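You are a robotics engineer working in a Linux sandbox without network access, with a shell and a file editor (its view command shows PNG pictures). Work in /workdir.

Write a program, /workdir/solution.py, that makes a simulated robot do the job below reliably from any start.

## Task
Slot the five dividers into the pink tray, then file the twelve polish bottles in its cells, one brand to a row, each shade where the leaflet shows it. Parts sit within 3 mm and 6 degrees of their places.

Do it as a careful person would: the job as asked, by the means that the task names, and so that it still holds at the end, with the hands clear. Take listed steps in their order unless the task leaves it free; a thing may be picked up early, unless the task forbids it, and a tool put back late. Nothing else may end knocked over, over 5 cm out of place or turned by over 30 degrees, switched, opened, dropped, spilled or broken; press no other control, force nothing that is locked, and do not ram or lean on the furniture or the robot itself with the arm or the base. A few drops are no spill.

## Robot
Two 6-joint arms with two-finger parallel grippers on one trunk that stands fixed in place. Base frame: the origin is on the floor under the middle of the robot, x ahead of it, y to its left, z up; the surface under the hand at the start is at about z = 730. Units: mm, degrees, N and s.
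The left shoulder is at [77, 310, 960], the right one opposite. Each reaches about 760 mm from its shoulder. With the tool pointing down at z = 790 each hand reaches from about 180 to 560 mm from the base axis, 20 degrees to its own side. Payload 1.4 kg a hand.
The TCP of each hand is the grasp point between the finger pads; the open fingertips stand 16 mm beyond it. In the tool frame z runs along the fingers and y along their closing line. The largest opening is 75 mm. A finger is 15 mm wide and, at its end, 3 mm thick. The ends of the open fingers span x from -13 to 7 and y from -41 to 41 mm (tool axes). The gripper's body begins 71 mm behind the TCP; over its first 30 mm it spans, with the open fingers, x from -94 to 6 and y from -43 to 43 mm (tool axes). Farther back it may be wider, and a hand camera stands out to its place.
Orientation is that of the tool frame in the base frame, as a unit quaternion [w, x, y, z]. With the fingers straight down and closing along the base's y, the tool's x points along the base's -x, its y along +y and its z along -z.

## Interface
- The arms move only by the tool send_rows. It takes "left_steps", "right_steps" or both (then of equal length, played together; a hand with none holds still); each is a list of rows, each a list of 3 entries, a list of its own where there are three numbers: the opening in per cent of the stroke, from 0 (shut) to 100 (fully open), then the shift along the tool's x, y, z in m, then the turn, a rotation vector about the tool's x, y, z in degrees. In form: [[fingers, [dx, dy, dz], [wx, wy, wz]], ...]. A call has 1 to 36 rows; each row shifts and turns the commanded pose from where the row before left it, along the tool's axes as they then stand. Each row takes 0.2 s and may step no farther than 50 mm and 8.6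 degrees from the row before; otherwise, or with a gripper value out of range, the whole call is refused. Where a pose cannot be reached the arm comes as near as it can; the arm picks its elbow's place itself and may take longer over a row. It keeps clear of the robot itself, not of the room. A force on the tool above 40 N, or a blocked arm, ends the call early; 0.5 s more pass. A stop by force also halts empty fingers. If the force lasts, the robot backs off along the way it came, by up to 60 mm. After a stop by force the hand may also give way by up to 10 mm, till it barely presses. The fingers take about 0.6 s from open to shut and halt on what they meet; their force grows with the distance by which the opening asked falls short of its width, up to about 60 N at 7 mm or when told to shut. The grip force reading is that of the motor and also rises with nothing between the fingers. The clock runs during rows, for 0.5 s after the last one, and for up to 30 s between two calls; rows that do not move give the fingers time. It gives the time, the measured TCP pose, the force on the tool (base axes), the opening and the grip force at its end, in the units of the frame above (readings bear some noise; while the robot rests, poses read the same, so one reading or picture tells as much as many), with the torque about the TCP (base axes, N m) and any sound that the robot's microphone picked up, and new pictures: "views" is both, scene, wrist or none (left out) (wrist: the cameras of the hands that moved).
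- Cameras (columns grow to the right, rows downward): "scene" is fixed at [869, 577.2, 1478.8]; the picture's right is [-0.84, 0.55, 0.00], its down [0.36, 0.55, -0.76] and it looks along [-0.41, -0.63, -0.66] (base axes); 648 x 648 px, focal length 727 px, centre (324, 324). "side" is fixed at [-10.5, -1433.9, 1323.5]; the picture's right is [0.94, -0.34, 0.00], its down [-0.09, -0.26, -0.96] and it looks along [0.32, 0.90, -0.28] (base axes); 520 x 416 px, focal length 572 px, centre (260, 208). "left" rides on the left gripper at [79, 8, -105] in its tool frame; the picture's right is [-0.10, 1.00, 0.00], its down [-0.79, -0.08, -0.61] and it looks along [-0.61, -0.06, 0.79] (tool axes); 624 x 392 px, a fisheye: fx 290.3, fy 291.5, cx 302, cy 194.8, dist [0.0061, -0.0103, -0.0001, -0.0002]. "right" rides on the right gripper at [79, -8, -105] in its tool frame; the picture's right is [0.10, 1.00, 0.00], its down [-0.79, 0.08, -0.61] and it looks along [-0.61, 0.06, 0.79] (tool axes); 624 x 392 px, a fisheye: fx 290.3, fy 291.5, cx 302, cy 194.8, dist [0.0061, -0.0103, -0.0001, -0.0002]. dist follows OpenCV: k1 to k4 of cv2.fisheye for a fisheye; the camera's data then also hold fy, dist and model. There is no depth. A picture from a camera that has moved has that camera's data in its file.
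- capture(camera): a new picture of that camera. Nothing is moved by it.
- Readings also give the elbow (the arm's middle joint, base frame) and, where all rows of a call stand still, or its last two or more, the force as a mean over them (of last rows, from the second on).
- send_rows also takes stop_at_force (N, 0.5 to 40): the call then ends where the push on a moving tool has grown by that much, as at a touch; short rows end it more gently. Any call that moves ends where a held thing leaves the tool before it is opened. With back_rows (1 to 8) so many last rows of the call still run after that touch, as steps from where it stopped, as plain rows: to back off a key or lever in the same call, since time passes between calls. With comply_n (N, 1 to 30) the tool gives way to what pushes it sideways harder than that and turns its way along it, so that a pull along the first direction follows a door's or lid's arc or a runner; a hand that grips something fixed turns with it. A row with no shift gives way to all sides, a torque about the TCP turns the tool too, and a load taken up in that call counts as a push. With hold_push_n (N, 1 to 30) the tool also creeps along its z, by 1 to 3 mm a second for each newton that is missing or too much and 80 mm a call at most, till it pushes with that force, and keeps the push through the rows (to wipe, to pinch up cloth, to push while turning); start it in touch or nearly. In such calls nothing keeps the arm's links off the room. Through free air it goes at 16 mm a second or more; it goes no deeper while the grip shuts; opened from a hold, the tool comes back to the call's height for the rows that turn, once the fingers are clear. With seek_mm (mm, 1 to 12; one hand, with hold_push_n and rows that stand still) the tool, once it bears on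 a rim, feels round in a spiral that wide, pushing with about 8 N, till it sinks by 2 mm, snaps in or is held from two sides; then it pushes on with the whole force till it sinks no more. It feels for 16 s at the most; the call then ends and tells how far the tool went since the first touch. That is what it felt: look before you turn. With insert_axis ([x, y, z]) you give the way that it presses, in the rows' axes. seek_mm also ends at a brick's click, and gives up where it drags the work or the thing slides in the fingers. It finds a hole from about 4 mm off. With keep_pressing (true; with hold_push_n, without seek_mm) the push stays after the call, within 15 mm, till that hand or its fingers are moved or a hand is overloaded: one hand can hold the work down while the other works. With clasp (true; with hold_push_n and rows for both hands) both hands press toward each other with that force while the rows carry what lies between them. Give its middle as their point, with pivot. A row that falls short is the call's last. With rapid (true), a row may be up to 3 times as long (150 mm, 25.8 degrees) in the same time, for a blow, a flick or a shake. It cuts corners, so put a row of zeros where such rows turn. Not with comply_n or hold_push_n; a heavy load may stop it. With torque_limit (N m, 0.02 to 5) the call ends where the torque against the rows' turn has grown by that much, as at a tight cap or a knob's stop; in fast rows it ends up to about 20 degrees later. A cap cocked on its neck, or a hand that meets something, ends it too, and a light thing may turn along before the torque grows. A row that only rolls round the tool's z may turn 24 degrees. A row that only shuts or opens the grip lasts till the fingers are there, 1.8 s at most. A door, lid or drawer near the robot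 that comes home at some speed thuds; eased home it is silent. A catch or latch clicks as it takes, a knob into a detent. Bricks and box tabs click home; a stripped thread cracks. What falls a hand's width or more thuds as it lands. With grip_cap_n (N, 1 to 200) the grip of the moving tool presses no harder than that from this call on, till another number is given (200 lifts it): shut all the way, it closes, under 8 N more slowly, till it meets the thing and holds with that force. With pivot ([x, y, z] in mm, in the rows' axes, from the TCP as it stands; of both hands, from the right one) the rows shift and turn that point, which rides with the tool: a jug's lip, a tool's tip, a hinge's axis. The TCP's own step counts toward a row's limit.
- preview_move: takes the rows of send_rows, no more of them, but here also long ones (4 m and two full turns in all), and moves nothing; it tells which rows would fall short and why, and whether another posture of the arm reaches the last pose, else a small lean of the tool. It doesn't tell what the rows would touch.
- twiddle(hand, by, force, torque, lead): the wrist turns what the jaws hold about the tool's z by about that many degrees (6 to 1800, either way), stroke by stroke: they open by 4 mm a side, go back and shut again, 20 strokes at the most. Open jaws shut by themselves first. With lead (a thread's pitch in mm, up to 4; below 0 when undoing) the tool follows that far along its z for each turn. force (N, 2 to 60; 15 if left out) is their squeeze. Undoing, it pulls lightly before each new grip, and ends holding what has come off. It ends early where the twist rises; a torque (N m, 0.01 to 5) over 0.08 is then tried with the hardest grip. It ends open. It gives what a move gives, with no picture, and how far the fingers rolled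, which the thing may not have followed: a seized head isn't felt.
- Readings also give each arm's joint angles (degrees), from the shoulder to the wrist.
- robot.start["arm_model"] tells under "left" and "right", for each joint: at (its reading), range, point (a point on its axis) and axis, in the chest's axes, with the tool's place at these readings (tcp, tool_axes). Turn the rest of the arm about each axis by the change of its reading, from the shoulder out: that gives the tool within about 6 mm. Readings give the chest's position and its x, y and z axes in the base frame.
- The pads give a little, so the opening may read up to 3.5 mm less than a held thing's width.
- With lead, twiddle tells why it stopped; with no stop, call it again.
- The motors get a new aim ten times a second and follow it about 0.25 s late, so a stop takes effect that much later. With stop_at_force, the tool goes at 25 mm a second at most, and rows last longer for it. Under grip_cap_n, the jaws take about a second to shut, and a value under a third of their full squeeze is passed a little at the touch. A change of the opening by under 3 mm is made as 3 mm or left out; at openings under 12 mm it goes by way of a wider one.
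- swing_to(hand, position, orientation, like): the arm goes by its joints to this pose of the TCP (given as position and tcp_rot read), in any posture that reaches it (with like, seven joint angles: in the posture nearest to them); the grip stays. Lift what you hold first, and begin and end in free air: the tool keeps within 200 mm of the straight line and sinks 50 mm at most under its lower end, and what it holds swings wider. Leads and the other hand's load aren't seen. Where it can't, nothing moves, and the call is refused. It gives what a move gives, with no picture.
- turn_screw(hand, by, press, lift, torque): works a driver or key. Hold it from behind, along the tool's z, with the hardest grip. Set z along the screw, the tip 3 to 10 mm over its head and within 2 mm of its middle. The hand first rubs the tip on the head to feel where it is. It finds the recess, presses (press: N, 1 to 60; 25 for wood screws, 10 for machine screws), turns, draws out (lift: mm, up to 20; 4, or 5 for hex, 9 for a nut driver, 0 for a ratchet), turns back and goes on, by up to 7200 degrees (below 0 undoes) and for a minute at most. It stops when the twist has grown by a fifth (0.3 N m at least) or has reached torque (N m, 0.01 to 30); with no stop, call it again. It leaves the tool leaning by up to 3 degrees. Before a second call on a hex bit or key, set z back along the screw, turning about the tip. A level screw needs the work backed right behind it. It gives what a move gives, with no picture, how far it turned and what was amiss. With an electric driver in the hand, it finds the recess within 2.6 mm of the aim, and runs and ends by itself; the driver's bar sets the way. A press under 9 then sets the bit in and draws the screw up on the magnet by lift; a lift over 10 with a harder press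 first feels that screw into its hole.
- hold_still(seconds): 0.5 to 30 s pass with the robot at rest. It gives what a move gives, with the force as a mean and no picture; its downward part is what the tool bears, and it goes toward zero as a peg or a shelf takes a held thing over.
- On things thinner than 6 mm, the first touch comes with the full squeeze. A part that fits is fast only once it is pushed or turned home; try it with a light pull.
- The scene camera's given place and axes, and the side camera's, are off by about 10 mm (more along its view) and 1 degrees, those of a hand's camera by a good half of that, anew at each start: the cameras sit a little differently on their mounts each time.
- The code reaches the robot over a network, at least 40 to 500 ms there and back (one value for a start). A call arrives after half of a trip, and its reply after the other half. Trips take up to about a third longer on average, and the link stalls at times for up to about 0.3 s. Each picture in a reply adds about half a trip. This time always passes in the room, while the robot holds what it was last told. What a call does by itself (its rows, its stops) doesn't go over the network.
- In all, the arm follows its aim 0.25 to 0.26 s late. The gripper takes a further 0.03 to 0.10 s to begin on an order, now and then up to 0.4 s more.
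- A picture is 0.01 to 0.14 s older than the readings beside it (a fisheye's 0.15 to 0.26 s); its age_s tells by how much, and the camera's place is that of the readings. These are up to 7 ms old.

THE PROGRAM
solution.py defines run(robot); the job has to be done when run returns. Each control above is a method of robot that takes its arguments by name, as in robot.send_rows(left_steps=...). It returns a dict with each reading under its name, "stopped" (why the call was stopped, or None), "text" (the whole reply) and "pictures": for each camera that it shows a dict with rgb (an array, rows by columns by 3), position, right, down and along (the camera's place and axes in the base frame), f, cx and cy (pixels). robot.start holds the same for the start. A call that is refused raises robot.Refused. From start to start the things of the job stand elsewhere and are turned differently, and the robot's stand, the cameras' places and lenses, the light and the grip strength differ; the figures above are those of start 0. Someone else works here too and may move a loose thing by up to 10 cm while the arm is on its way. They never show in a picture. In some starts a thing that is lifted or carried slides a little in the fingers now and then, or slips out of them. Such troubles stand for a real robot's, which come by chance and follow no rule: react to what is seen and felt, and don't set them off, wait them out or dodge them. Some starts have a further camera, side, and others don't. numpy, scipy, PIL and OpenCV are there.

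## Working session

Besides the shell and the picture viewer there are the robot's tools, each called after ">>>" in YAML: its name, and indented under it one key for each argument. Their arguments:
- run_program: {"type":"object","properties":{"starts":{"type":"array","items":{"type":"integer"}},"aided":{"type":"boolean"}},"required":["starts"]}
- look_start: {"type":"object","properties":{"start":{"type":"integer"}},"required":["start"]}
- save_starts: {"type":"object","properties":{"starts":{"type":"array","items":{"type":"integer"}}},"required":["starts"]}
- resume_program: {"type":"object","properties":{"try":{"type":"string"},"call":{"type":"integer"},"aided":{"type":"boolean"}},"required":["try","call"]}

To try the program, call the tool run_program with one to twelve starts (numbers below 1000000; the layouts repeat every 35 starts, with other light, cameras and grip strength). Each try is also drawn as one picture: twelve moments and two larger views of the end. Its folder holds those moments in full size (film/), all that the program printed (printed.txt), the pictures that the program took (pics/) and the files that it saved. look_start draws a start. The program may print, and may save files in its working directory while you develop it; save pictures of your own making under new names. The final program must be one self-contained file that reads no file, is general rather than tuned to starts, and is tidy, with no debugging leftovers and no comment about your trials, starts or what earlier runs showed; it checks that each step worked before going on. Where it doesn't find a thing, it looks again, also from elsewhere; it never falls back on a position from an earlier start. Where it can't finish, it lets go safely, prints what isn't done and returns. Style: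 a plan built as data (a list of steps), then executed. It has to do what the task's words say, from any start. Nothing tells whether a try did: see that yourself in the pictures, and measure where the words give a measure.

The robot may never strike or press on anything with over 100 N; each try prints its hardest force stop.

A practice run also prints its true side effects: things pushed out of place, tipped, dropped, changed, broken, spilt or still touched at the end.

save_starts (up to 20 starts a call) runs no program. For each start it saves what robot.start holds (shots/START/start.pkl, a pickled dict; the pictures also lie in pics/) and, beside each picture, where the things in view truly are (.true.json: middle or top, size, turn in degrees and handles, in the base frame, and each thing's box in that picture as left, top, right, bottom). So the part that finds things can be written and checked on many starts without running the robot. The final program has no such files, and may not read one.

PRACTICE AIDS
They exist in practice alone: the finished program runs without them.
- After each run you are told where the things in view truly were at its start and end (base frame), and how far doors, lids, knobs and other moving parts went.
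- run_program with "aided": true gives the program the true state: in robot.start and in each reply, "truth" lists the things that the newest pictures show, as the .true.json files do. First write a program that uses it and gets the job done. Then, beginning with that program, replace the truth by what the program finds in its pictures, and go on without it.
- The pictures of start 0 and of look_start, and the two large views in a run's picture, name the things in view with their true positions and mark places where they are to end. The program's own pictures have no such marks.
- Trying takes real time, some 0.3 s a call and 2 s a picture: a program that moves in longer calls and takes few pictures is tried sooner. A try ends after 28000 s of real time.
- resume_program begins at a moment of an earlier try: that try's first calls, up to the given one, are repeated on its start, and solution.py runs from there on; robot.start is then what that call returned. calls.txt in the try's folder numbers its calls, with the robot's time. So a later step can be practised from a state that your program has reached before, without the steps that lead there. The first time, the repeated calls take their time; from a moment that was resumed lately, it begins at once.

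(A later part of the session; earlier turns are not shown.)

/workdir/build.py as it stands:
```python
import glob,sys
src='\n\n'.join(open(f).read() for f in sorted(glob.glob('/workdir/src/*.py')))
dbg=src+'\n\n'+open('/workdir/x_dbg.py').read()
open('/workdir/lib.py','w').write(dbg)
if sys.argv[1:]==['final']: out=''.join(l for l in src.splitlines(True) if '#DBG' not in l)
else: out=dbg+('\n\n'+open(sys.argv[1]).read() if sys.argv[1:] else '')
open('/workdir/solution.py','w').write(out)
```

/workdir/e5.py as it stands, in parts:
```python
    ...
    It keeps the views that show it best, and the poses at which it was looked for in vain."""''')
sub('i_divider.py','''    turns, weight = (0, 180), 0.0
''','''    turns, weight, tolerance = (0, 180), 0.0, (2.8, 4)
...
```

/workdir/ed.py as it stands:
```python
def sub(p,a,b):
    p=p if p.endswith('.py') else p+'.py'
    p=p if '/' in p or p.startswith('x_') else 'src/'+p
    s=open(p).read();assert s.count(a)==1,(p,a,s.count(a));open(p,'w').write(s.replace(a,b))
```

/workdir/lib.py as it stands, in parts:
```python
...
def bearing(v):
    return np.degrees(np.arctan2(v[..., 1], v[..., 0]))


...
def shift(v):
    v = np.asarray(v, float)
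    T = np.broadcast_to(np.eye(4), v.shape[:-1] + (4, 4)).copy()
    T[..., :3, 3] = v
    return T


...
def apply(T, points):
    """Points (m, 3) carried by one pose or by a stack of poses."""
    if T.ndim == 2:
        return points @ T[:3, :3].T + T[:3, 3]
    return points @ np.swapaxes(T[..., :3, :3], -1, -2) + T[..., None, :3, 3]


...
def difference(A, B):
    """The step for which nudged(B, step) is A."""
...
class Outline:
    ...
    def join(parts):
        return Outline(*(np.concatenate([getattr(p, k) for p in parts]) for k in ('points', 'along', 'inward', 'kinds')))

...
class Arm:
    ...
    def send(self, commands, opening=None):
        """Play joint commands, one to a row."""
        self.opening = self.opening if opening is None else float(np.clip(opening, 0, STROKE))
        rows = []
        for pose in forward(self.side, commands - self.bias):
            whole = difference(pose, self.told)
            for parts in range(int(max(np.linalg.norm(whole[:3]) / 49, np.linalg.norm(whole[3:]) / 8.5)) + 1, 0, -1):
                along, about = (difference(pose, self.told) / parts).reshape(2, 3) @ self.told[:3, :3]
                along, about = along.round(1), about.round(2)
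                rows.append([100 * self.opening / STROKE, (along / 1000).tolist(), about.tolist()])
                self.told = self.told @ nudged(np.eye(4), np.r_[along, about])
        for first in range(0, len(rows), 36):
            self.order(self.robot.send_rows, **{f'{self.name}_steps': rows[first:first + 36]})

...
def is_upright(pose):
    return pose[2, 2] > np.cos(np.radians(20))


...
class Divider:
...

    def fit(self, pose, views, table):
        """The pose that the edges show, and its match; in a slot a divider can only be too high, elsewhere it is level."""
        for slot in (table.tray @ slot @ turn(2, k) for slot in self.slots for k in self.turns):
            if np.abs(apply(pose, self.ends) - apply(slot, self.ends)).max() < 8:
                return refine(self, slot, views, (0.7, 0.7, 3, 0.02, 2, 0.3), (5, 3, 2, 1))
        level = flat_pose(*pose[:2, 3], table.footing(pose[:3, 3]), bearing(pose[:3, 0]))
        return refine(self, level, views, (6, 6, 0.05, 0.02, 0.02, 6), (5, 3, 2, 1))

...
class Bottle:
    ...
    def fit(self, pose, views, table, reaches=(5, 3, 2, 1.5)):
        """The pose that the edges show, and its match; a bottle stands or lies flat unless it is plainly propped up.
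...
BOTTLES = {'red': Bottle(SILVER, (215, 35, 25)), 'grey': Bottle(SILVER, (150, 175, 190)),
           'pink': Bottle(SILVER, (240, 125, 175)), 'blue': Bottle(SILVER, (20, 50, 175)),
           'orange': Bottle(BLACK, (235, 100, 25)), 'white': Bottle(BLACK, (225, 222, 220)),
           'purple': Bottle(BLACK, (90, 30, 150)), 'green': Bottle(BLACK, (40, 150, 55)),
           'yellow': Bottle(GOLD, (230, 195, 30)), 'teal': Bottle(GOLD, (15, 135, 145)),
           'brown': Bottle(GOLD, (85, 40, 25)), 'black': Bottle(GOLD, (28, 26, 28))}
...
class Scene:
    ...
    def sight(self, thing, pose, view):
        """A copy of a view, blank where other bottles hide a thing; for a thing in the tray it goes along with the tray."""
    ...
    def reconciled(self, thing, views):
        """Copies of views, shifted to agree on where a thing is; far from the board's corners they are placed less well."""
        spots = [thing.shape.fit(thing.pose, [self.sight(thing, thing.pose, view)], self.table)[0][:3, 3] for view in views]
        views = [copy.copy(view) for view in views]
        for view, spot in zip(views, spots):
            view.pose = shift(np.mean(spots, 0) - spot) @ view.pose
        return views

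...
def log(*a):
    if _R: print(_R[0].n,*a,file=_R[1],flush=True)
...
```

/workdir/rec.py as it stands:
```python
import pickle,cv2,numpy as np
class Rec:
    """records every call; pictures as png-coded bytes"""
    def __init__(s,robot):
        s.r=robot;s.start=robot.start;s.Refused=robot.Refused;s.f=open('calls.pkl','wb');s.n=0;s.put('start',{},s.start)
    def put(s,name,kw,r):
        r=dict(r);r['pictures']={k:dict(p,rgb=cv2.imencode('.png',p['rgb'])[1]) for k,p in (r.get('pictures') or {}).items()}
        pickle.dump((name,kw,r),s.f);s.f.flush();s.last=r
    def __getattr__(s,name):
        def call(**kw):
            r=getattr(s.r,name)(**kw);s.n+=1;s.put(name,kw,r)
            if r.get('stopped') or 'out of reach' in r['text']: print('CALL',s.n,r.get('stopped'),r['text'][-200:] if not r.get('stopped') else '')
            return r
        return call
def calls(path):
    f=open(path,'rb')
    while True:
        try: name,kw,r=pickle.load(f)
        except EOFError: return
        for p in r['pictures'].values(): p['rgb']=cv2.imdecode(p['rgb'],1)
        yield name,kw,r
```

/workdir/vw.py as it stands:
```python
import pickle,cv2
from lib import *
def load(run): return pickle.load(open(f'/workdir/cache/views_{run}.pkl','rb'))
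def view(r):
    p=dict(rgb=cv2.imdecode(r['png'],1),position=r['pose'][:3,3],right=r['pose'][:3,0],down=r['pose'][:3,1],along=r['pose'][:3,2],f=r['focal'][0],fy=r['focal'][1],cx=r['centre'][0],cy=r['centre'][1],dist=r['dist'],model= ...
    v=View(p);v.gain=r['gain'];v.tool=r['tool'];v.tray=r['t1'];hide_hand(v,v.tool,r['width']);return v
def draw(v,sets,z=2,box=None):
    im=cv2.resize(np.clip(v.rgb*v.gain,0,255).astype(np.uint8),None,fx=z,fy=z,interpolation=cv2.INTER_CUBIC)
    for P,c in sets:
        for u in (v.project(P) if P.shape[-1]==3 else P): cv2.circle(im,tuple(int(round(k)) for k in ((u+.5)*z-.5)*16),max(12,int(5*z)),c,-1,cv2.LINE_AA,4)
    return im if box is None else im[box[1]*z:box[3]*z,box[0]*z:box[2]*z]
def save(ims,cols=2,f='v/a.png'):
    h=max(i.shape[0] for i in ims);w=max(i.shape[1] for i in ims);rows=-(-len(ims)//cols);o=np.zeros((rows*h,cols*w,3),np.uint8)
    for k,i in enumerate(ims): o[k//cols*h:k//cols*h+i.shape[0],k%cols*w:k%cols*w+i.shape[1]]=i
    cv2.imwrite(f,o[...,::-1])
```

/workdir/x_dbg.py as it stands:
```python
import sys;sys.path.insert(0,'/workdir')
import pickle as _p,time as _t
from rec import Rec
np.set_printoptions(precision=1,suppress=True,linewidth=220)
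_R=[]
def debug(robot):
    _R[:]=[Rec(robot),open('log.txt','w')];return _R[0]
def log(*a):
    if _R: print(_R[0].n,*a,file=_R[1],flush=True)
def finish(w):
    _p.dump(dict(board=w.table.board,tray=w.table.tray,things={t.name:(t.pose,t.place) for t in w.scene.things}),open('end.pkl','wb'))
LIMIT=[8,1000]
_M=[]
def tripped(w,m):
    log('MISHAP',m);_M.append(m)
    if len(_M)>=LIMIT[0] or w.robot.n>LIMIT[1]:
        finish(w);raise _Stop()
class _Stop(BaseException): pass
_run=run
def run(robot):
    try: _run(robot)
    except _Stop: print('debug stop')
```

```bash
cd /workdir && export OMP_NUM_THREADS=1 OPENBLAS_NUM_THREADS=1 && python3 - <<'EOF'
from ed import sub
sub('n_scene',"np.linalg.norm(difference(tools, tool), axis=-1) / 20)","np.linalg.norm((tools - tool) * [40, 40, 40, 1], axis=(1, 2)) / 20)")
EOF
python3 build.py && cat > t101.py <<'EOF'
"""examine groups of lying bottles: joint against reconciled"""
import sys,re,glob
from vw import *
np.set_printoptions(precision=0,suppress=True,linewidth=220)
class TB(Table):
    def __init__(s,r): s.board,s.tray=r['board'],r['t1']
for run in sys.argv[1:]:
    R={r['n']:r for r in load(run)};H=dict(pickle.load(open(f'cache/truth_{run}.pkl','rb')))
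    T0=[t for t in H[min(H)] if 'divider' in t['name']];r0=[r for r in R.values() if r['things']][0]
    off=np.mean([r0['things'][k][:2,3] for k in r0['things'] if 'divider' in k],0)-np.mean([t['centre'][:2] for t in T0],0)
    for l in open(f'runs/{run}/log.txt'):
        w=l.split()
        if len(w)>2 and w[1]=='recognise' and w[2] in BOTTLES and int(w[0]) in R:
            n=int(w[0]);r=R[n];p=r['things'][w[2]];b=BOTTLES[w[2]]
            if 'examine' not in r['by'] or p is None or is_upright(p): continue
            V=[view(R[k]) for k in sorted(k for k in R if k<=n)[-3:]];tb=TB(r)
            a=b.fit(p,V,tb)
            def rec(p,V,re):
                sp=[b.fit(p,[v],tb,re)[0][:3,3] for v in V];U=[copy.copy(v) for v in V]
                for v,s in zip(U,sp): v.pose=shift(np.mean(sp,0)-s)@v.pose
                return b.fit(p,U,tb),U
            g,U=rec(p,V,(5,3,2,1.5));h,U=rec(p,V,(9,6,4,2.5,1.5));k,_=rec(h[0],U,(5,3,2,1.5))
            t=min([t for t in H[n] if 'bottle' in t['name']],key=lambda t:np.linalg.norm(t['centre'][:2]+off-apply(p,b.middle)[:2]))
            def e(f): return '%s %.0f/%.0f %.2f'%(apply(f[0],b.middle)-t['centre']-np.r_[off,0],bearing(f[0][:3,2]),np.degrees(np.arccos(f[0][2,2])),f[1].share)
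            print(run[9:],n,w[2],t['tilt'],'| fit',e(a),'| rec',e(g),'| wide',e(h),'| twice',e(k))
EOF
python3 t101.py 026_start12 026_start1 026_start5 026_start0 026_start19 026_start8; python3 t56.py 1 6 21 30
```

```text
12 156 pink 91 | fit [ 1. -2. -1.] -6/91 0.27 | rec [ 3. -1. -1.] -10/91 0.45 | wide [ 3. -1. -1.] -9/91 0.42 | twice [ 3. -1. -1.] -8/91 0.47
12 163 red 91 | fit [ 5. -6. -1.] 17/91 0.19 | rec [ 6. -5. -1.] 14/91 0.23 | wide [ 5. -5. -1.] 15/91 0.23 | twice [ 5. -4. -1.] 19/91 0.27
12 195 red 91 | fit [ 2. -4. -1.] 22/95 0.30 | rec [ 3. -1. -1.] 25/91 0.42 | wide [ 5. -2. -1.] 24/91 0.41 | twice [ 5. -1. -1.] 25/91 0.46
12 203 red 91 | fit [ 3. -1. -1.] 20/91 0.19 | rec [ 5. -1. -1.] 24/91 0.37 | wide [ 5. -2. -1.] 26/91 0.49 | twice [ 5. -1. -1.] 26/91 0.49
12 211 red 91 | fit [ 8. -0. -1.] 26/91 0.20 | rec [ 6.  0. -1.] 24/91 0.35 | wide [ 5. -1. -1.] 26/91 0.46 | twice [ 5. -1. -1.] 26/91 0.48
12 275 red 91 | fit [ 5. -5. -1.] 16/91 0.21 | rec [ 5. -4. -1.] 17/91 0.25 | wide [ 4. -3. -1.] 21/91 0.30 | twice [ 5. -2. -1.] 24/91 0.43
12 307 red 91 | fit [ 3. -3. -0.] 22/95 0.31 | rec [ 4. -1. -1.] 26/91 0.43 | wide [ 5. -2. -1.] 24/91 0.42 | twice [ 6. -1. -1.] 25/91 0.48
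12 328 red 91 | fit [ 1.  1. -1.] 63/91 0.53 | rec [ 1.  1. -1.] 62/91 0.47 | wide [ 1.  1. -1.] 62/91 0.48 | twice [ 1.  1. -1.] 63/91 0.55
12 349 brown 90 | fit [ 2. -2. -0.] -1/90 0.26 | rec [ 2. -1.  0.] -2/90 0.33 | wide [ 2. -1.  0.] -2/90 0.32 | twice [ 2. -1. -0.] -2/90 0.33
12 369 brown 90 | fit [-0.  0. -0.] 93/90 0.58 | rec [-0.  1.  0.] 93/90 0.56 | wide [-0.  1.  0.] 92/90 0.55 | twice [-0.  1. -0.] 93/90 0.62
12 402 pink 91 | fit [ 1.  0. -1.] 63/91 0.54 | rec [ 1.  1. -1.] 62/91 0.51 | wide [ 1.  1. -1.] 62/91 0.50 | twice [ 1.  1. -1.] 63/91 0.56
1 149 grey 91 | fit [ 2. -1. -0.] 63/91 0.52 | rec [ 2. -1. -0.] 63/91 0.60 | wide [ 2. -1. -0.] 63/91 0.59 | twice [ 2. -1. -0.] 62/91 0.58
1 156 red 91 | fit [-1.  0. -0.] 1/91 0.36 | rec [-0.  1. -0.] 2/91 0.44 | wide [-0.  1. -0.] 1/91 0.46 | twice [-0.  1. -0.] 1/91 0.46
1 183 red 91 | fit [-1.  1. -0.] -1/91 0.36 | rec [-0.  0. -0.] -0/91 0.44 | wide [-0.  0. -0.] 0/91 0.44 | twice [-0.  0. -0.] -0/91 0.43
1 202 red 91 | fit [ 1.  0. -0.] 63/91 0.56 | rec [ 1.  0. -0.] 62/91 0.53 | wide [ 1.  0. -0.] 62/91 0.54 | twice [ 1.  0. -0.] 63/91 0.56
1 223 white 94 | fit [ 1. -0. -0.] -89/94 0.62 | rec [ 1. -1. -0.] -89/94 0.66 | wide [ 1. -1. -0.] -89/94 0.67 | twice [ 1. -1. -0.] -89/94 0.68
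1 241 white 94 | fit [ 1.  0. -0.] 151/94 0.66 | rec [ 1.  0. -0.] 151/94 0.70 | wide [ 1.  0. -0.] 151/94 0.70 | twice [ 2.  0. -0.] 151/94 0.70
5 116 grey 91 | fit [ 3.  1. -0.] -49/91 0.25 | rec [ 3.  0. -0.] -49/91 0.30 | wide [ 3.  0. -0.] -49/91 0.30 | twice [ 4.  0. -0.] -49/91 0.31
5 174 pink 91 | fit [ 0. -1. -0.] 16/91 0.41 | rec [ 1. -1. -0.] 16/91 0.55 | wide [ 1. -1. -0.] 16/91 0.53 | twice [ 1. -1. -0.] 16/91 0.55
5 210 pink 91 | fit [ 0.  1. -0.] 92/91 0.52 | rec [ 0. -0. -0.] 92/91 0.51 | wide [ 0.  1. -0.] 92/91 0.56 | twice [ 0.  1. -0.] 92/91 0.58
5 585 grey 91 | fit [ 2.  0. -0.] -48/91 0.51 | rec [ 2.  0. -0.] -46/91 0.56 | wide [ 2.  0. -0.] -51/91 0.42 | twice [ 2. -0. -0.] -49/91 0.46
5 607 grey 91 | fit [-0. -0. -0.] -61/91 0.46 | rec [-0. -0. -0.] -61/91 0.54 | wide [-0. -0. -0.] -61/91 0.55 | twice [-0. -0. -0.] -62/91 0.56
0 147 pink 0 | fit [  1. 114. -27.] -4/91 0.12 | rec [  2. 115. -27.] -3/91 0.15 | wide [  2. 115. -27.] -3/91 0.15 | twice [  2. 115. -27.] -3/91 0.16
19 145 green 94 | fit [ 1. -1. -0.] 0/94 0.47 | rec [ 1.  0. -0.] -0/94 0.63 | wide [ 1.  0. -0.] -0/94 0.63 | twice [ 1.  0. -0.] -0/94 0.63
19 153 green 94 | fit [ 0. -1. -0.] 0/94 0.51 | rec [ 0. -0. -0.] -0/94 0.62 | wide [ 0. -0. -0.] -0/94 0.64 | twice [ 1. -0. -0.] -0/94 0.65
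19 203 green 94 | fit [ 1.  0. -0.] 90/94 0.68 | rec [ 1.  1. -0.] 90/94 0.76 | wide [ 1.  1. -0.] 90/94 0.75 | twice [ 1.  1. -0.] 90/94 0.76
19 224 yellow 69 | fit [ 0. -1.  0.] -11/70 0.71 | rec [ 1. -1. -1.] -10/72 0.51 | wide [ 1. -1. -1.] -10/72 0.52 | twice [ 1. -1. -1.] -11/71 0.77
19 262 yellow 90 | fit [ 1. -0. -0.] 121/90 0.61 | rec [1. 0. 0.] 121/90 0.65 | wide [1. 0. 0.] 121/90 0.65 | twice [1. 0. 0.] 121/90 0.63
8 123 white 94 | fit [ 1. -2. -0.] -84/94 0.40 | rec [ 1. -1. -0.] -84/94 0.55 | wide [ 4. -1. -0.] -83/94 0.66 | twice [ 4. -1. -0.] -84/94 0.67
8 142 white 94 | fit [ 1. -0. -0.] 93/94 0.48 | rec [ 2. -0. -0.] 93/94 0.72 | wide [ 2. -0. -0.] 93/94 0.72 | twice [ 2.  0. -0.] 94/94 0.72
8 160 green 94 | fit [ 1. -1. -0.] -83/94 0.60 | rec [ 2. -1. -0.] -82/94 0.72 | wide [ 2. -1. -0.] -82/94 0.72 | twice [ 1. -1. -0.] -82/94 0.72
8 178 green 94 | fit [ 1. -1. -0.] 121/94 0.54 | rec [ 1. -1. -0.] 121/94 0.78 | wide [ 1. -1. -0.] 121/94 0.79 | twice [ 1. -1. -0.] 121/94 0.79
8 346 pink 0 | fit [ 14. 137. -33.] 74/91 0.07 | rec [ 14. 137. -33.] 74/91 0.09 | wide [ 15. 137. -33.] 76/91 0.11 | twice [ 15. 137. -33.] 77/91 0.12
8 378 pink 0 | fit [ 27. 110. -33.] 125/91 0.10 | rec [ 27. 110. -33.] 126/91 0.11 | wide [ 28. 111. -33.] 124/91 0.13 | twice [ 28. 111. -33.] 124/91 0.14
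8 410 pink 0 | fit [ 16. 144. -33.] 78/91 0.07 | rec [ 16. 146. -33.] 78/91 0.12 | wide [ 15. 148. -33.] 79/91 0.13 | twice [ 15. 148. -33.] 78/91 0.17
8 442 pink 0 | fit [ 18. 151. -33.] 75/91 0.09 | rec [ 17. 152. -33.] 72/91 0.14 | wide [ 17. 152. -33.] 72/91 0.15 | twice [ 17. 152. -33.] 72/91 0.15
1 25 30s div:[orange]l1e100,pull-42/20,[tray]l2e84,l4e56 div:r4e64 div:l4e65 grey:r24,l2 red:[brown]r1,r15,l2
6 27 23s div:pull-42/20,[tray]l3e86,l8e52 div:l5e52 div:pull-42/0,[tray]l2e78,l6e50 div:l5e62 div:r7e50 black:[purple]l3,l24,r5 yellow:[black]r1,[red]r2,[brown]r3,r25,r9
21 21 12s div:pull-42/0,[tray]l2e91,l4e57 pink:[yellow]r2,r28,l2
30 22 17s div:pull-42/0,[tray]l2e87,l5e58 div:l4e72 div:l4e60 pink:r17,r2 black:r32,r3
```

```bash
cd /workdir && export OMP_NUM_THREADS=1 OPENBLAS_NUM_THREADS=1 && python3 - <<'EOF'
from ed import sub
sub('n_scene','''        spots = [thing.shape.fit(thing.pose, [self.sight(thing, thing.pose, view)], self.table)[0][:3, 3] for view in views]
        views = [copy.copy(view) for view in views]
''','''        views = [self.sight(thing, thing.pose, view) for view in views]
        spots = [thing.shape.fit(thing.pose, [view], self.table, (9, 6, 4, 2.5, 1.5))[0][:3, 3] for view in views]
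''')
sub('i_divider','def fit(self, pose, views, table):','def fit(self, pose, views, table, reaches=(5, 3, 2, 1)):')
sub('i_divider','2, 0.3), (5, 3, 2, 1))','2, 0.3), reaches)')
sub('i_divider','0.02, 6), (5, 3, 2, 1))','0.02, 6), reaches)')
EOF
python3 build.py
```

```text
(no output)
```

>>> run_program:
  starts: [8,0,1,6,21,29]
  aided: true

```text
start 8: the program ran to its end; ended at 1335 s after 484 calls; force stops 0; side effects: none; picture: runs/027_start8/film.png
truly, at the start (base frame, mm): long divider middle [270.0, 70.0, 749.0], turned -90.0 degrees; long divider middle [307.0, 70.0, 749.0], turned -90.0 degrees; short divider middle [257.0, -100.0, 749.0], turned -90.0 degrees; short divider middle [290.0, -100.0, 749.0], turned -90.0 degrees; short divider middle [323.0, -100.0, 749.0], turned -90.0 degrees; polish bottle middle [466.0, -181.0, 776.0], turned 84.0 degrees; polish bottle middle [532.0, 144.0, 776.0], turned 50.0 degrees; polish bottle middle [612.0, -223.0, 770.0], turned -93.0 degrees; polish bottle middle [419.0, 215.0, 776.0], turned -11.0 degrees; polish bottle middle [353.0, 30.0, 778.0], turned -66.0 degrees; polish bottle middle [327.0, -359.0, 742.0], turned -6.0 degrees; polish bottle middle [510.0, 225.0, 778.0], turned -104.0 degrees; polish bottle middle [483.0, -369.0, 742.0], turned 14.0 degrees; polish bottle middle [513.0, -181.0, 772.0], turned -83.0 degrees; polish bottle middle [465.0, 181.0, 772.0], turned -88.0 degrees; polish bottle middle [575.0, -174.0, 766.0], turned -14.0 degrees
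truly, at the end (base frame, mm): long divider middle [432.0, -17.0, 753.0], turned -90.0 degrees; long divider middle [472.0, -17.0, 753.0], turned -90.0 degrees; short divider middle [452.0, -58.0, 753.0], turned 180.0 degrees; short divider middle [452.0, 24.0, 753.0], turned 0.0 degrees; short divider middle [452.0, -17.0, 753.0], turned 180.0 degrees; polish bottle middle [492.0, 45.0, 780.0], turned 91.0 degrees; polish bottle middle [495.0, 2.0, 780.0], turned 89.0 degrees; polish bottle middle [492.0, -37.0, 780.0], turned -92.0 degrees; polish bottle middle [492.0, -77.0, 780.0], turned -91.0 degrees; polish bottle middle [453.0, 45.0, 782.0], turned -6.0 degrees; polish bottle middle [451.0, 3.0, 782.0], turned 13.0 degrees; polish bottle middle [452.0, -37.0, 782.0], turned 167.0 degrees; polish bottle middle [451.0, -77.0, 782.0], turned 108.0 degrees; polish bottle middle [410.0, 45.0, 776.0], turned -91.0 degrees; polish bottle middle [411.0, 3.0, 776.0], turned -90.0 degrees; polish bottle middle [411.0, -37.0, 776.0], turned -1.0 degrees
All dividers and bottles are in their places.

start 0: the program ran to its end; ended at 1274 s after 521 calls; force stops 0; side effects: none; picture: runs/027_start0/film.png
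truly, at the start (base frame, mm): long divider middle [370.0, 70.0, 749.0], turned -90.0 degrees; long divider middle [407.0, 70.0, 749.0], turned -90.0 degrees; short divider middle [357.0, -100.0, 749.0], turned -90.0 degrees; short divider middle [390.0, -100.0, 749.0], turned -90.0 degrees; short divider middle [423.0, -100.0, 749.0], turned -90.0 degrees; polish bottle middle [672.0, -161.0, 770.0], turned 2.0 degrees; polish bottle middle [560.0, 125.0, 776.0], turned -5.0 degrees; polish bottle middle [553.0, -283.0, 776.0], turned -115.0 degrees; polish bottle middle [533.0, 198.0, 776.0], turned 99.0 degrees; polish bottle middle [470.0, 150.0, 778.0], turned -104.0 degrees; polish bottle middle [364.0, -259.0, 778.0], turned 21.0 degrees; polish bottle middle [561.0, 252.0, 778.0], turned -1.0 degrees; polish bottle middle [362.0, -206.0, 778.0], turned 114.0 degrees; polish bottle middle [644.0, -226.0, 772.0], turned -128.0 degrees; polish bottle middle [470.0, 225.0, 772.0], turned -83.0 degrees; polish bottle middle [578.0, -226.0, 772.0], turned -130.0 degrees
truly, at the end (base frame, mm): long divider middle [491.0, -16.0, 753.0], turned -80.0 degrees; long divider middle [531.0, -9.0, 753.0], turned -80.0 degrees; short divider middle [505.0, 27.0, 753.0], turned 10.0 degrees; short divider middle [512.0, -13.0, 753.0], turned -170.0 degrees; short divider middle [518.0, -53.0, 753.0], turned -170.0 degrees; polish bottle middle [542.0, 54.0, 780.0], turned 99.0 degrees; polish bottle middle [548.0, 13.0, 780.0], turned -81.0 degrees; polish bottle middle [555.0, -26.0, 780.0], turned -82.0 degrees; polish bottle middle [563.0, -66.0, 780.0], turned 99.0 degrees; polish bottle middle [500.0, 48.0, 782.0], turned 131.0 degrees; polish bottle middle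 [508.0, 8.0, 782.0], turned 106.0 degrees; polish bottle middle [515.0, -31.0, 782.0], turned -54.0 degrees; polish bottle middle [521.0, -73.0, 782.0], turned -161.0 degrees; polish bottle middle [461.0, 42.0, 776.0], turned -168.0 degrees; polish bottle middle [467.0, 0.0, 776.0], turned 9.0 degrees; polish bottle middle [474.0, -39.0, 776.0], turned -166.0 degrees
Trouble: the pink is not where it was
Trouble: the pink is not where it was
All dividers and bottles are in their places.

start 1: the program ran to its end; ended at 1525 s after 589 calls; force stops 0; side effects: none; picture: runs/027_start1/film.png
truly, at the start (base frame, mm): long divider middle [370.0, 70.0, 749.0], turned -90.0 degrees; long divider middle [407.0, 70.0, 749.0], turned -90.0 degrees; short divider middle [357.0, -100.0, 749.0], turned -90.0 degrees; short divider middle [390.0, -100.0, 749.0], turned -90.0 degrees; short divider middle [423.0, -100.0, 749.0], turned -90.0 degrees; polish bottle middle [727.0, -210.0, 745.0], turned -92.0 degrees; polish bottle middle [704.0, -39.0, 745.0], turned -28.0 degrees; polish bottle middle [530.0, -278.0, 776.0], turned -38.0 degrees; polish bottle middle [540.0, 225.0, 776.0], turned -76.0 degrees; polish bottle middle [437.0, 19.0, 778.0], turned -170.0 degrees; polish bottle middle [448.0, -357.0, 742.0], turned 162.0 degrees; polish bottle middle [634.0, 263.0, 778.0], turned -91.0 degrees; polish bottle middle [565.0, -352.0, 772.0], turned 46.0 degrees; polish bottle middle [594.0, -271.0, 772.0], turned -116.0 degrees; polish bottle middle [433.0, 209.0, 772.0], turned 120.0 degrees; polish bottle middle [558.0, -190.0, 772.0], turned -69.0 degrees
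truly, at the end (base frame, mm): long divider middle [527.0, -6.0, 753.0], turned -70.0 degrees; long divider middle [489.0, -20.0, 753.0], turned -70.0 degrees; short divider middle [494.0, 25.0, 753.0], turned 20.0 degrees; short divider middle [509.0, -13.0, 753.0], turned -160.0 degrees; short divider middle [522.0, -51.0, 753.0], turned -160.0 degrees; polish bottle middle [525.0, 60.0, 780.0], turned -71.0 degrees; polish bottle middle [539.0, 21.0, 780.0], turned -70.0 degrees; polish bottle middle [553.0, -18.0, 780.0], turned -70.0 degrees; polish bottle middle [568.0, -55.0, 780.0], turned -70.0 degrees; polish bottle middle [488.0, 44.0, 782.0], turned -121.0 degrees; polish bottle middle [503.0, 6.0, 782.0], turned -35.0 degrees; polish bottle middle [515.0, -33.0, 782.0], turned -147.0 degrees; polish bottle middle [530.0, -70.0, 782.0], turned 81.0 degrees; polish bottle middle [447.0, 31.0, 776.0], turned -69.0 degrees; polish bottle middle [461.0, -7.0, 776.0], turned -163.0 degrees; polish bottle middle [475.0, -46.0, 776.0], turned -160.0 degrees
All dividers and bottles are in their places.

start 6: the program ran to its end; ended at 1567 s after 591 calls; force stops 0; side effects: none; picture: runs/027_start6/film.png
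truly, at the start (base frame, mm): long divider middle [420.0, 120.0, 749.0], turned -90.0 degrees; long divider middle [457.0, 120.0, 749.0], turned -90.0 degrees; short divider middle [407.0, -50.0, 749.0], turned -90.0 degrees; short divider middle [440.0, -50.0, 749.0], turned -90.0 degrees; short divider middle [473.0, -50.0, 749.0], turned -90.0 degrees; polish bottle middle [620.0, -153.0, 776.0], turned -13.0 degrees; polish bottle middle [401.0, 262.0, 776.0], turned -14.0 degrees; polish bottle middle [590.0, -205.0, 776.0], turned -104.0 degrees; polish bottle middle [561.0, 309.0, 776.0], turned -130.0 degrees; polish bottle middle [516.0, 180.0, 778.0], turned -33.0 degrees; polish bottle middle [424.0, -242.0, 778.0], turned -162.0 degrees; polish bottle middle [682.0, 315.0, 778.0], turned 21.0 degrees; polish bottle middle [488.0, -140.0, 778.0], turned 100.0 degrees; polish bottle middle [751.0, -220.0, 743.0], turned -29.0 degrees; polish bottle middle [484.0, 254.0, 772.0], turned 133.0 degrees; polish bottle middle [688.0, -154.0, 772.0], turned 93.0 degrees
truly, at the end (base frame, mm): long divider middle [544.0, 32.0, 753.0], turned -70.0 degrees; long divider middle [582.0, 46.0, 753.0], turned -70.0 degrees; short divider middle [577.0, 1.0, 753.0], turned -160.0 degrees; short divider middle [549.0, 78.0, 753.0], turned 20.0 degrees; short divider middle [563.0, 39.0, 753.0], turned 20.0 degrees; polish bottle middle [579.0, 110.0, 780.0], turned -71.0 degrees; polish bottle middle [593.0, 72.0, 780.0], turned -69.0 degrees; polish bottle middle [608.0, 33.0, 780.0], turned -71.0 degrees; polish bottle middle [621.0, -5.0, 780.0], turned -80.0 degrees; polish bottle middle [542.0, 96.0, 782.0], turned 3.0 degrees; polish bottle middle [557.0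, 60.0, 782.0], turned -24.0 degrees; polish bottle middle [569.0, 20.0, 782.0], turned -34.0 degrees; polish bottle middle [583.0, -19.0, 782.0], turned 60.0 degrees; polish bottle middle [504.0, 84.0, 776.0], turned -159.0 degrees; polish bottle middle [518.0, 44.0, 776.0], turned -157.0 degrees; polish bottle middle [530.0, 6.0, 776.0], turned 110.0 degrees
All dividers and bottles are in their places.

start 21: the program ran to its end; ended at 1402 s after 502 calls; force stops 0; side effects: none; picture: runs/027_start21/film.png
truly, at the start (base frame, mm): long divider middle [370.0, 170.0, 749.0], turned -90.0 degrees; long divider middle [407.0, 170.0, 749.0], turned -90.0 degrees; short divider middle [357.0, 0.0, 749.0], turned -90.0 degrees; short divider middle [390.0, 0.0, 749.0], turned -90.0 degrees; short divider middle [423.0, 0.0, 749.0], turned -90.0 degrees; polish bottle middle [540.0, -80.0, 776.0], turned -90.0 degrees; polish bottle middle [652.0, 143.0, 776.0], turned 171.0 degrees; polish bottle middle [700.0, -41.0, 745.0], turned 145.0 degrees; polish bottle middle [540.0, 325.0, 776.0], turned -76.0 degrees; polish bottle middle [457.0, 247.0, 778.0], turned 119.0 degrees; polish bottle middle [411.0, -261.0, 772.0], turned -144.0 degrees; polish bottle middle [626.0, 368.0, 778.0], turned -99.0 degrees; polish bottle middle [371.0, -114.0, 778.0], turned -86.0 degrees; polish bottle middle [601.0, -189.0, 772.0], turned 46.0 degrees; polish bottle middle [469.0, 338.0, 772.0], turned 39.0 degrees; polish bottle middle [627.0, -124.0, 772.0], turned 156.0 degrees
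truly, at the end (base frame, mm): long divider middle [530.0, 88.0, 753.0], turned -90.0 degrees; long divider middle [489.0, 87.0, 753.0], turned -90.0 degrees; short divider middle [510.0, 46.0, 753.0], turned 0.0 degrees; short divider middle [510.0, 129.0, 753.0], turned 0.0 degrees; short divider middle [510.0, 88.0, 753.0], turned 0.0 degrees; polish bottle middle [551.0, 150.0, 780.0], turned -90.0 degrees; polish bottle middle [551.0, 107.0, 780.0], turned 90.0 degrees; polish bottle middle [553.0, 68.0, 780.0], turned 89.0 degrees; polish bottle middle [551.0, 28.0, 780.0], turned -89.0 degrees; polish bottle middle [509.0, 149.0, 782.0], turned 91.0 degrees; polish bottle middle [511.0, 110.0, 782.0], turned -145.0 degrees; polish bottle middle [511.0, 68.0, 782.0], turned -173.0 degrees; polish bottle middle [508.0, 27.0, 782.0], turned -41.0 degrees; polish bottle middle [470.0, 150.0, 776.0], turned 90.0 degrees; polish bottle middle [469.0, 108.0, 776.0], turned 0.0 degrees; polish bottle middle [468.0, 67.0, 776.0], turned -89.0 degrees
All dividers and bottles are in their places.

start 29: the program ran to its end; ended at 1840 s after 675 calls; force stops 0; side effects: none; picture: runs/027_start29/film.png
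truly, at the start (base frame, mm): long divider middle [320.0, 220.0, 749.0], turned -90.0 degrees; long divider middle [357.0, 220.0, 749.0], turned -90.0 degrees; short divider middle [307.0, 50.0, 749.0], turned -90.0 degrees; short divider middle [340.0, 50.0, 749.0], turned -90.0 degrees; short divider middle [373.0, 50.0, 749.0], turned -90.0 degrees; polish bottle middle [579.0, -20.0, 776.0], turned 21.0 degrees; polish bottle middle [661.0, 69.0, 750.0], turned 6.0 degrees; polish bottle middle [510.0, -87.0, 776.0], turned -113.0 degrees; polish bottle middle [535.0, 350.0, 776.0], turned 125.0 degrees; polish bottle middle [472.0, 253.0, 778.0], turned -126.0 degrees; polish bottle middle [328.0, -86.0, 778.0], turned -28.0 degrees; polish bottle middle [592.0, 327.0, 778.0], turned 10.0 degrees; polish bottle middle [525.0, -212.0, 772.0], turned -172.0 degrees; polish bottle middle [659.0, -76.0, 743.0], turned -150.0 degrees; polish bottle middle [402.0, 358.0, 772.0], turned -69.0 degrees; polish bottle middle [646.0, -39.0, 766.0], turned -137.0 degrees
truly, at the end (base frame, mm): long divider middle [524.0, 140.0, 753.0], turned -90.0 degrees; long divider middle [483.0, 140.0, 753.0], turned -90.0 degrees; short divider middle [504.0, 181.0, 753.0], turned 0.0 degrees; short divider middle [504.0, 140.0, 753.0], turned 0.0 degrees; short divider middle [504.0, 98.0, 753.0], turned 0.0 degrees; polish bottle middle [544.0, 202.0, 780.0], turned 91.0 degrees; polish bottle middle [546.0, 160.0, 780.0], turned 92.0 degrees; polish bottle middle [545.0, 118.0, 780.0], turned -90.0 degrees; polish bottle middle [545.0, 79.0, 780.0], turned 85.0 degrees; polish bottle middle [504.0, 202.0, 782.0], turned -156.0 degrees; polish bottle middle [504.0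, 160.0, 782.0], turned -58.0 degrees; polish bottle middle [504.0, 120.0, 782.0], turned -4.0 degrees; polish bottle middle [503.0, 78.0, 782.0], turned -112.0 degrees; polish bottle middle [462.0, 203.0, 776.0], turned 93.0 degrees; polish bottle middle [462.0, 160.0, 776.0], turned 2.0 degrees; polish bottle middle [464.0, 120.0, 776.0], turned -180.0 degrees
Trouble: the grey is not where it was
Trouble: the grey is not where it was
Trouble: the grey is not where it was
All dividers and bottles are in their places.
```

```bash
cd /workdir && export OMP_NUM_THREADS=1 OPENBLAS_NUM_THREADS=1 && python3 ev.py 027; for s in 6 29 0; do echo == $s; ./lg 027_start$s | grep -E 'faces|MISHAP' | tr '\n' ';'; echo; done; cat ev.py
```

```text
027_start0 5d 11b yaw 10: 1.3/-1 1.5/-1 0.4/-2 0.6/-1 0.8 0.6 2.0 1.1 1.5/2 0.5/-1 1.3/4
027_start1 5d 11b yaw 20: 1.4/-1 1.0/0 0.8/0 1.8/0 1.1 1.8 0.8 1.1 1.7/1 1.8/-3 1.7/0
027_start21 5d 11b yaw 0: 0.9/0 1.1/0 2.4/-1 1.9/1 0.8 2.2 1.5 2.0 1.5/0 0.2/0 0.8/1
027_start29 5d 11b yaw 0: 1.1/1 1.2/2 1.3/0 0.7/-5 0.7 0.4 0.7 0.9 1.9/3 0.9/2 1.4/0
027_start6 5d 11b yaw 20: 1.8/-1 1.6/1 1.1/-1 1.6/-10 1.0 1.8 1.0 1.1 1.2/1 0.7/3 1.5/0
027_start8 5d 11b yaw 0: 1.1/1 2.5/-1 1.1/-2 1.8/-1 1.1 1.1 0.5 1.8 1.1/-1 0.5/0 0.5/-1
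== 6
247 faces red 76.5 weight 5.3 3;296 faces pink -13.5 weight 14.1 3;315 faces blue -39.0 weight 7.3 3;336 faces grey 74.2 weight 7.5 3;361 faces red 31.0 weight 12.7 3;440 faces brown 2.3 weight 3.6 3;445 faces brown 2.5 weight 3.6 4;447 faces brown 2.5 weight 3.6 5;449 faces brown 2.7 weight 3.6 6;472 faces black 90.1 weight 7.4 3;492 faces teal 43.3 weight 8.2 3;510 faces yellow 28.3 weight 1.8 3;513 faces yellow 27.8 weight 3.3 4;515 faces yellow 27.8 weight 3.3 5;517 faces yellow 27.8 weight 4.4 6;
== 29
122 MISHAP the grey is not where it was;153 MISHAP the grey is not where it was;186 MISHAP the grey is not where it was;303 faces blue 34.8 weight 7.9 3;322 faces pink -23.0 weight 15.2 3;342 faces grey -151.2 weight 10.2 3;364 faces red -70.2 weight 5.0 3;496 faces black -9.8 weight 2.8 3;499 faces black -9.0 weight 2.8 4;502 faces black -8.8 weight 2.9 5;504 faces black -9.0 weight 2.8 6;524 faces brown 43.0 weight 4.6 3;550 faces teal 21.8 weight 10.1 3;568 faces yellow 60.6 weight 8.2 3;
== 0
148 MISHAP the pink is not where it was;180 MISHAP the pink is not where it was;211 faces pink -22.8 weight 5.9 3;218 faces grey 85.8 weight 7.9 3;267 faces red -87.0 weight 5.6 3;293 faces blue 10.0 weight 9.4 3;396 faces teal 8.5 weight 12.7 3;436 faces brown -40.8 weight 9.0 3;472 faces yellow -40.0 weight 9.3 3;494 faces black 20.8 weight 14.3 3;
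"""evaluate pasted end truths or the last recorded truths of aided runs: errors of bottles against the dividers' grid"""
import sys,glob,pickle,numpy as np
from rec import calls
def wrap(a,p): return (a+p/2)%p-p/2
def judge(T):
    D=[t for t in T if 'divider' in t['name']];B=[t for t in T if 'bottle' in t['name']]
    c=np.mean([t['centre'][:2] for t in D],0);Lg=[t for t in D if 'long' in t['name']];S=[t for t in D if 'short' in t['name']]
    yaw=np.mean([wrap(t['yaw']-90,180) for t in Lg]*2+[wrap(t['yaw'],180) for t in S]);a=np.radians(yaw);R=np.array([[np.cos(a),-np.sin(a)],[np.sin(a),np.cos(a)]]);o=[]
    for t in B:
        p=(np.array(t['centre'][:2])-c)@R;k=np.round(p/41+[0,.5]);e=p-(k*41-[0,20.5]);h=t['size'][2]
        if abs(k[0])>1 or not -1<=k[1]<=2: o.append((9,9,'OUT'));continue
        y=0 if h==84 else wrap(t['yaw']-yaw-90,180 if h==80 else 90)
        o.append((-k[0],-k[1],'%.1f%s%s'%(np.linalg.norm(e),'' if h==84 else '/%.0f'%y,'T%d'%t['tilt'] if abs(t['tilt'])>1 else '')))
    return '%dd %db yaw %.0f: '%(len(D),len(B),yaw)+' '.join(x[2] for x in sorted(o))
if __name__=='__main__':
  for d in sorted(glob.glob('runs/%s_start*'%sys.argv[1])):
    hist=[(n,r['truth']) for n,(nm,k,r) in enumerate(calls(d+'/calls.pkl')) if isinstance(r,dict) and r.get('truth')]
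    pickle.dump(hist,open('cache/truth_%s.pkl'%d[5:],'wb'))
    T=[]
    for n,t in hist[::-1][:4]:
        T+=[x for x in t if 'centre' in x and not any(np.linalg.norm(np.array(x['centre'])-u['centre'])<8 and x['name']==u['name'] for u in T)]
    print(d[5:],judge(T))
```

```bash
cd /workdir && export OMP_NUM_THREADS=1 OPENBLAS_NUM_THREADS=1 && ./lg 027_start6 312 335; python3 t95.py 027_start6 314 335; ./lg 027_start29 300 321;  python3 t95.py 027_start29 302 321; cat t95.py
```

```text
313 look left b0.54 t0.70 trim [0.1 0 0.1 0 0.1 0] tray [18.4 3.9 19.5]
315 look left b0.77 t0.00 trim [0.9 0.4 -0.6 0 0 0] tray [18.4 3.9 19.5]
315 recognise blue [0.6 0.1 0 0 0 0] 0.44 336
315 faces blue -39.0 weight 7.3 3
315 MOVE blue left 5.1 grip [-3.9 0.7 71] [0.8 -0.1 -0.6] to [623.6 -0.4 740] [0 0 1]
317 look left b0.48 t0.48 trim [0.3 -0.2 0.2 0 0.1 0] tray [18.2 3.2 19.5]
317 recognise blue [1.4 0.9 0 0 0 0] 0.50 101
318 take blue miss [1.2 -0.1 0.2 0.2 0 0] q [-12.8 42.2 98.4 6.2 44.7 -46.3]
319 width 17.3/18.0
322 look left b0.71 t0.74 trim [0.2 -0.4 -0.1 0.1 0 0] tray [19 4.5 19.5]
322 held [-0.1 -0.4 -0.4 0 0.1 0] 0.61 84 w 17.3
322 over [-3.6 -0.8 -10.5 -3.3 -1 -10.5]
324 look left b0.55 t0.64 trim [0.8 -0.3 0 -0.1 0.1 -0.2] tray [19.9 4.2 19.3]
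324 held [0 0 0 0 0 0] 0.00 0 w 17.3
324 down 1 [1.6 0.9 -0.4 1.8 0.9 -0.4] felt [0.6 0.8 -0.7]
327 look left b0.49 t0.62 trim [0.6 -0.5 0 0 0.1 -0.2] tray [19.9 3.4 19.3]
327 held [0 0 0 0 0 0] 0.00 0 w 17.3
327 down 1 [-0.2 0 -0.5 -0.1 0 -0.5] felt [-0.1 -0.3 -0.6]
330 look left b0.67 t0.62 trim [1 1.8 -0.3 0 0.3 -0.1] tray [19.9 7 19.4]
330 recognise blue [-1.2 0 0 0.1 -0.1 0] 0.51 81
330 DONE is_seated blue [1.3 0.1]
332 look left b0.87 t0.05 trim [0 0.1 -0.1 -0.1 -0.1 0] tray [19.9 7 19.4]
334 look left b0.83 t0.51 trim [-0.1 0 -0.3 0 -0.2 0] tray [17.4 4 19.4]
314 l 14 [569. 300. 820.] 75.0 (array([ -8.,   9., -44.]), -130.0, 0) [-7.  0. -1.] 
316 l 24 [558. 314. 849.] 31.1 (array([  5.,  -4., -73.]), -139.0, 0) [ 4.  1. -1.] 
318 l 9 [560. 315. 809.] 31.1 (array([  3.,  -5., -33.]), -139.0, 0) [-3. -1.  2.] 
319 l 4 [560. 315. 810.] 17.3 (array([  3.,  -5., -34.]), -139.0, 0) [2. 1. 0.] 
320 l 7 [561. 314. 846.] 17.3 (array([  3.,  -4., -34.]), -139.0, 0) [ 0. -1. -2.] 
321 l 25 [617. -10. 859.] 17.3 (array([  2.,   4., -35.]), -80.0, 1) [ 3. -2.  1.] 
323 l 13 [621.  -5. 815.] 17.3 (array([  1.,   1., -35.]), -80.0, 0) [-1. -1.  1.] 
325 l 9 [622.  -7. 868.] 17.3 (array([  1.,   1., -36.]), -80.0, 1) [-6.  4. -4.] 
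326 l 15 [618. -10. 814.] 17.3 (array([  3.,   5., -34.]), -80.0, 0) [ 0. -1.  2.] 
328 l 4 [618.  -9. 815.] 31.4 (array([  3.,   4., -35.]), -80.0, 0) [ 3. -2.  1.] 
329 l 7 [618.  -6. 849.] 31.4 (array([  3.,   1., -69.]), -80.0, 0) [-0. -0. -3.] 
331 l 29 [397. 250. 820.] 75.0 (array([  4.,  12., -44.]), -14.0, 0) [-0.  0.  2.] 
333 l 14 [408. 252. 818.] 75.0 (array([ -7.,  10., -42.]), -14.0, 0) [-4.  1.  1.] 
335 l 14 [415. 262. 818.] 75.0 (array([-14.,   0., -42.]), -14.0, 0) [-2. -0. -0.] 
301 look left b0.69 t0.74 trim [0.4 0.2 -0.2 -0.1 0.1 -0.2] tray [58.3 5 -0.1]
303 look left b0.65 t0.00 trim [0.2 0.3 -0.2 -0.1 0 0] tray [58.3 5 -0.1]
303 recognise blue [0.3 0.8 0 0 0 0] 0.50 335
303 faces blue 34.8 weight 7.9 3
303 MOVE blue left 1.4 grip [-2 1.2 72.4] [0.4 -0.2 -0.9] to [537.2 71.4 740] [0 0 1]
305 look left b0.72 t0.74 trim [0.3 0.2 -0.1 -0.1 0 -0.1] tray [58.2 4.9 -0.2]
305 recognise blue [-0.2 -1.8 0 0 0 0] 0.62 110
306 take blue miss [0.1 1.2 -0.9 0 0.1 -0.1] q [-6.2 37.9 96 17.3 88.7 -2.9]
307 width 17.4/18.0
310 look left b0.67 t0.76 trim [0.6 -0.6 -0.3 0 0.1 0] tray [59.9 3.3 0.2]
310 held [0 -0.3 -0.1 0.1 0.1 0] 0.67 88 w 17.4
310 over [-2.2 1.1 -3 -1.9 1.1 -3]
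312 look left b0.67 t0.74 trim [0.5 -1.4 -0.1 0.1 0.1 0.1] tray [60 2 0.2]
312 held [0 0 0 0 0 0] 0.00 0 w 17.4
312 down 1 [0.7 -0.3 -0.6 0.8 -0.4 -0.6] felt [0 0 -0.8]
315 look left b0.70 t0.70 trim [0.3 -0.7 -0.3 0.1 0.1 0.1] tray [60 2.7 0.2]
315 recognise blue [-1 0.4 0.1 -0.1 -0.3 0] 0.60 85
315 DONE is_seated blue [0.2 0.1]
318 look right b0.59 t0.52 trim [0.6 -0.6 -0.4 0.1 0 0.1] tray [59.3 4.8 0.3]
320 look right b0.38 t0.62 trim [0.5 -0.1 -0.2 0 0.1 0.1] tray [58.9 5.7 0.2]
302 l 19 [528. 357. 817.] 75.0 (array([  7.,  -7., -41.]), 125.0, 0) [ 5.  0. -2.] 
304 l 19 [534. 351. 845.] 30.9 (array([  1.,  -2., -69.]), 120.0, 0) [0. 0. 0.] 
306 l 8 [535. 350. 810.] 30.9 (array([  0.,  -1., -34.]), 120.0, 0) [-0.  0.  3.] 
307 l 4 [535. 351. 810.] 17.4 (array([  0.,  -2., -34.]), 120.0, 1) [ 1.  0. -1.] 
308 l 7 [535. 351. 845.] 17.4 (array([ -0.,  -2., -35.]), 120.0, 1) [-0.  0. -4.] 
309 l 17 [542.  78. 867.] 17.4 (array([  1.,   2., -35.]), 85.0, 1) [-6.  4. -1.] 
311 l 15 [545.  76. 816.] 17.4 (array([  0.,   3., -34.]), 85.0, 0) [ 0. -0.  2.] 
313 l 4 [546.  76. 816.] 31.4 (array([ -1.,   3., -36.]), 85.0, 0) [-1.  0.  0.] 
314 l 7 [546.  77. 851.] 31.4 (array([ -1.,   2., -71.]), 85.0, 0) [ 0. -0. -3.] 
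316 l 22 [264. 505. 981.] 31.4 (array([ 138., -147., -209.]), -70.0, 0) [4. 4. 2.] 
317 r 25 [512. -75. 818.] 74.9 (array([ -2., -12., -42.]), -113.0, 0) [-7. -4. -0.] 
319 r 14 [507. -78. 820.] 74.9 (array([  3.,  -9., -44.]), -113.0, 0) [ 6.  2. -0.] 
321 r 14 [503. -84. 818.] 74.9 (array([  7.,  -3., -42.]), -113.0, 0) [-4. -1.  0.] 
"""truth of the bottle nearest to the hand, call by call"""
import sys,pickle,numpy as np
from rec import calls
run=sys.argv[1];a,b=map(int,sys.argv[2:4]);h='right';last=None
for n,(nm,k,r) in enumerate(calls(f'runs/{run}/calls.pkl')):
    if n and nm!='capture': h='left' if 'left_steps' in k or k.get('hand')=='left' else 'right'
    if a<=n<=b and nm!='capture':
        p=np.array(r[h+'_position']);B=[t for t in r.get('truth',[]) if 'centre' in t]
        t=min(B,key=lambda t:np.linalg.norm(np.array(t['centre'])+[0,0,25]-p)) if B else {}
        print(n,h[0],len(k.get(h+'_steps',[])),p.round(0),r[h+'_width'],t and ((np.array(t['centre'])-p).round(0),t['yaw'],t['tilt']),np.round(r[h+'_wrist_force']),r['stopped'] or '')
    if n>b: break
```

```bash
cd /workdir && export OMP_NUM_THREADS=1 OPENBLAS_NUM_THREADS=1 && cat > mv.py <<'EOF'
"""mv.py RUNS: things that moved while no hand held them (aided runs)"""
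import sys,glob,pickle,numpy as np
from rec import calls
def wrap(a,p=360): return (a+p/2)%p-p/2
for d in sorted(sum([glob.glob('runs/%s*'%a) for a in sys.argv[1:]],[])):
    K=[];out=[];h='right';W={'left':75,'right':75};P={};shut=[]
    for n,(nm,k,r) in enumerate(calls(d+'/calls.pkl')):
        if not isinstance(r,dict): continue
        if n and nm!='capture': h='left' if 'left_steps' in k or k.get('hand')=='left' else 'right'
        if h+'_position' in r: P[h]=np.array(r[h+'_position'])
        if nm=='send_rows' and k[h+'_steps'][-1][0]==0: shut.append((n,P[h]))
        T=[t for t in r.get('truth',[]) if 'centre' in t];free=list(range(len(K)));todo=[]
        for t in T:
            c=[j for j in free if K[j]['size']==t['size'] and np.linalg.norm(np.subtract(K[j]['centre'],t['centre']))<12]
            if c: j=min(c,key=lambda j:np.linalg.norm(np.subtract(K[j]['centre'],t['centre'])));free.remove(j);todo.append((t,j))
            else: todo.append((t,None))
        for t,j in todo:
            if j is None:
                c=[j for j in free if K[j]['size']==t['size']]
                if not c or n==0: K.append(dict(t,n=n));continue
                j=min(c,key=lambda j:(n-K[j]['n']>3,np.linalg.norm(np.subtract(K[j]['centre'],t['centre']))));free.remove(j)
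            o=K[j];dp=np.subtract(t['centre'],o['centre']);dy=wrap(t['yaw']-o['yaw']);dt=t['tilt']-o['tilt']
            if np.abs(dp).max()>1.5 or abs(dy)>2 or abs(dt)>2:
                had=any(m>=o['n']-1 and min(np.linalg.norm(p-t['centre']),np.linalg.norm(p-o['centre']))<75 for m,p in shut[-40:])
                if not had: out.append('  %d..%d %s%s %s d%s yaw%+d tilt%+d hand %s %.0f'%(o['n'],n,t['name'][:7],t['size'][2],np.int16(o['centre']),np.int16(dp),dy,dt,h[0],np.linalg.norm(P[h]-o['centre'])))
                K[j]=dict(t,n=n)
            else: o['n']=n
    print(d[5:]);print('\n'.join(out))
EOF
python3 mv.py 027 2>&1 | head -120
```

```text
027_start0
  128..129 short d26.0 [507  29 753] d[-2 -2  0] yaw+0 tilt+0 hand r 92
027_start1
  136..137 short d26.0 [497  23 753] d[-2  1  0] yaw-1 tilt-1 hand r 91
  401..402 polish 80.0 [553 -20 780] d[0 2 0] yaw+0 tilt-1 hand l 110
  406..407 long di26.0 [528  -8 753] d[0 2 0] yaw+1 tilt+0 hand l 133
  406..407 short d26.0 [509 -15 753] d[0 2 0] yaw+1 tilt+0 hand l 137
  427..428 short d26.0 [495  24 753] d[0 2 0] yaw+1 tilt+0 hand l 159
027_start21
  105..106 short d26.0 [513 128 754] d[-2  0 -1] yaw+0 tilt+0 hand l 82
  196..197 long di26.0 [533  87 753] d[-3  1  0] yaw-1 tilt+0 hand l 127
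  196..197 long di26.0 [492  86 753] d[-2  2  0] yaw-1 tilt+0 hand l 139
  196..197 short d26.0 [513  87 753] d[-3  1  0] yaw-1 tilt+0 hand l 132
027_start29
  303..304 polish 80.0 [535 350 776] d[ 0 -1  0] yaw-5 tilt+0 hand l 69
  442..443 long di26.0 [485 140 753] d[-2  0  0] yaw+0 tilt+0 hand l 137
  550..551 polish 72.0 [402 358 772] d[-1  0  0] yaw+3 tilt+0 hand l 65
  568..569 polish 72.0 [393 212 772] d[-1  0  0] yaw+3 tilt-1 hand l 67
027_start6
  315..316 polish 80.0 [561 309 776] d[2 1 0] yaw-9 tilt+0 hand l 73
  492..493 polish 72.0 [484 254 772] d[-1  0  0] yaw+4 tilt+0 hand l 67
027_start8
```

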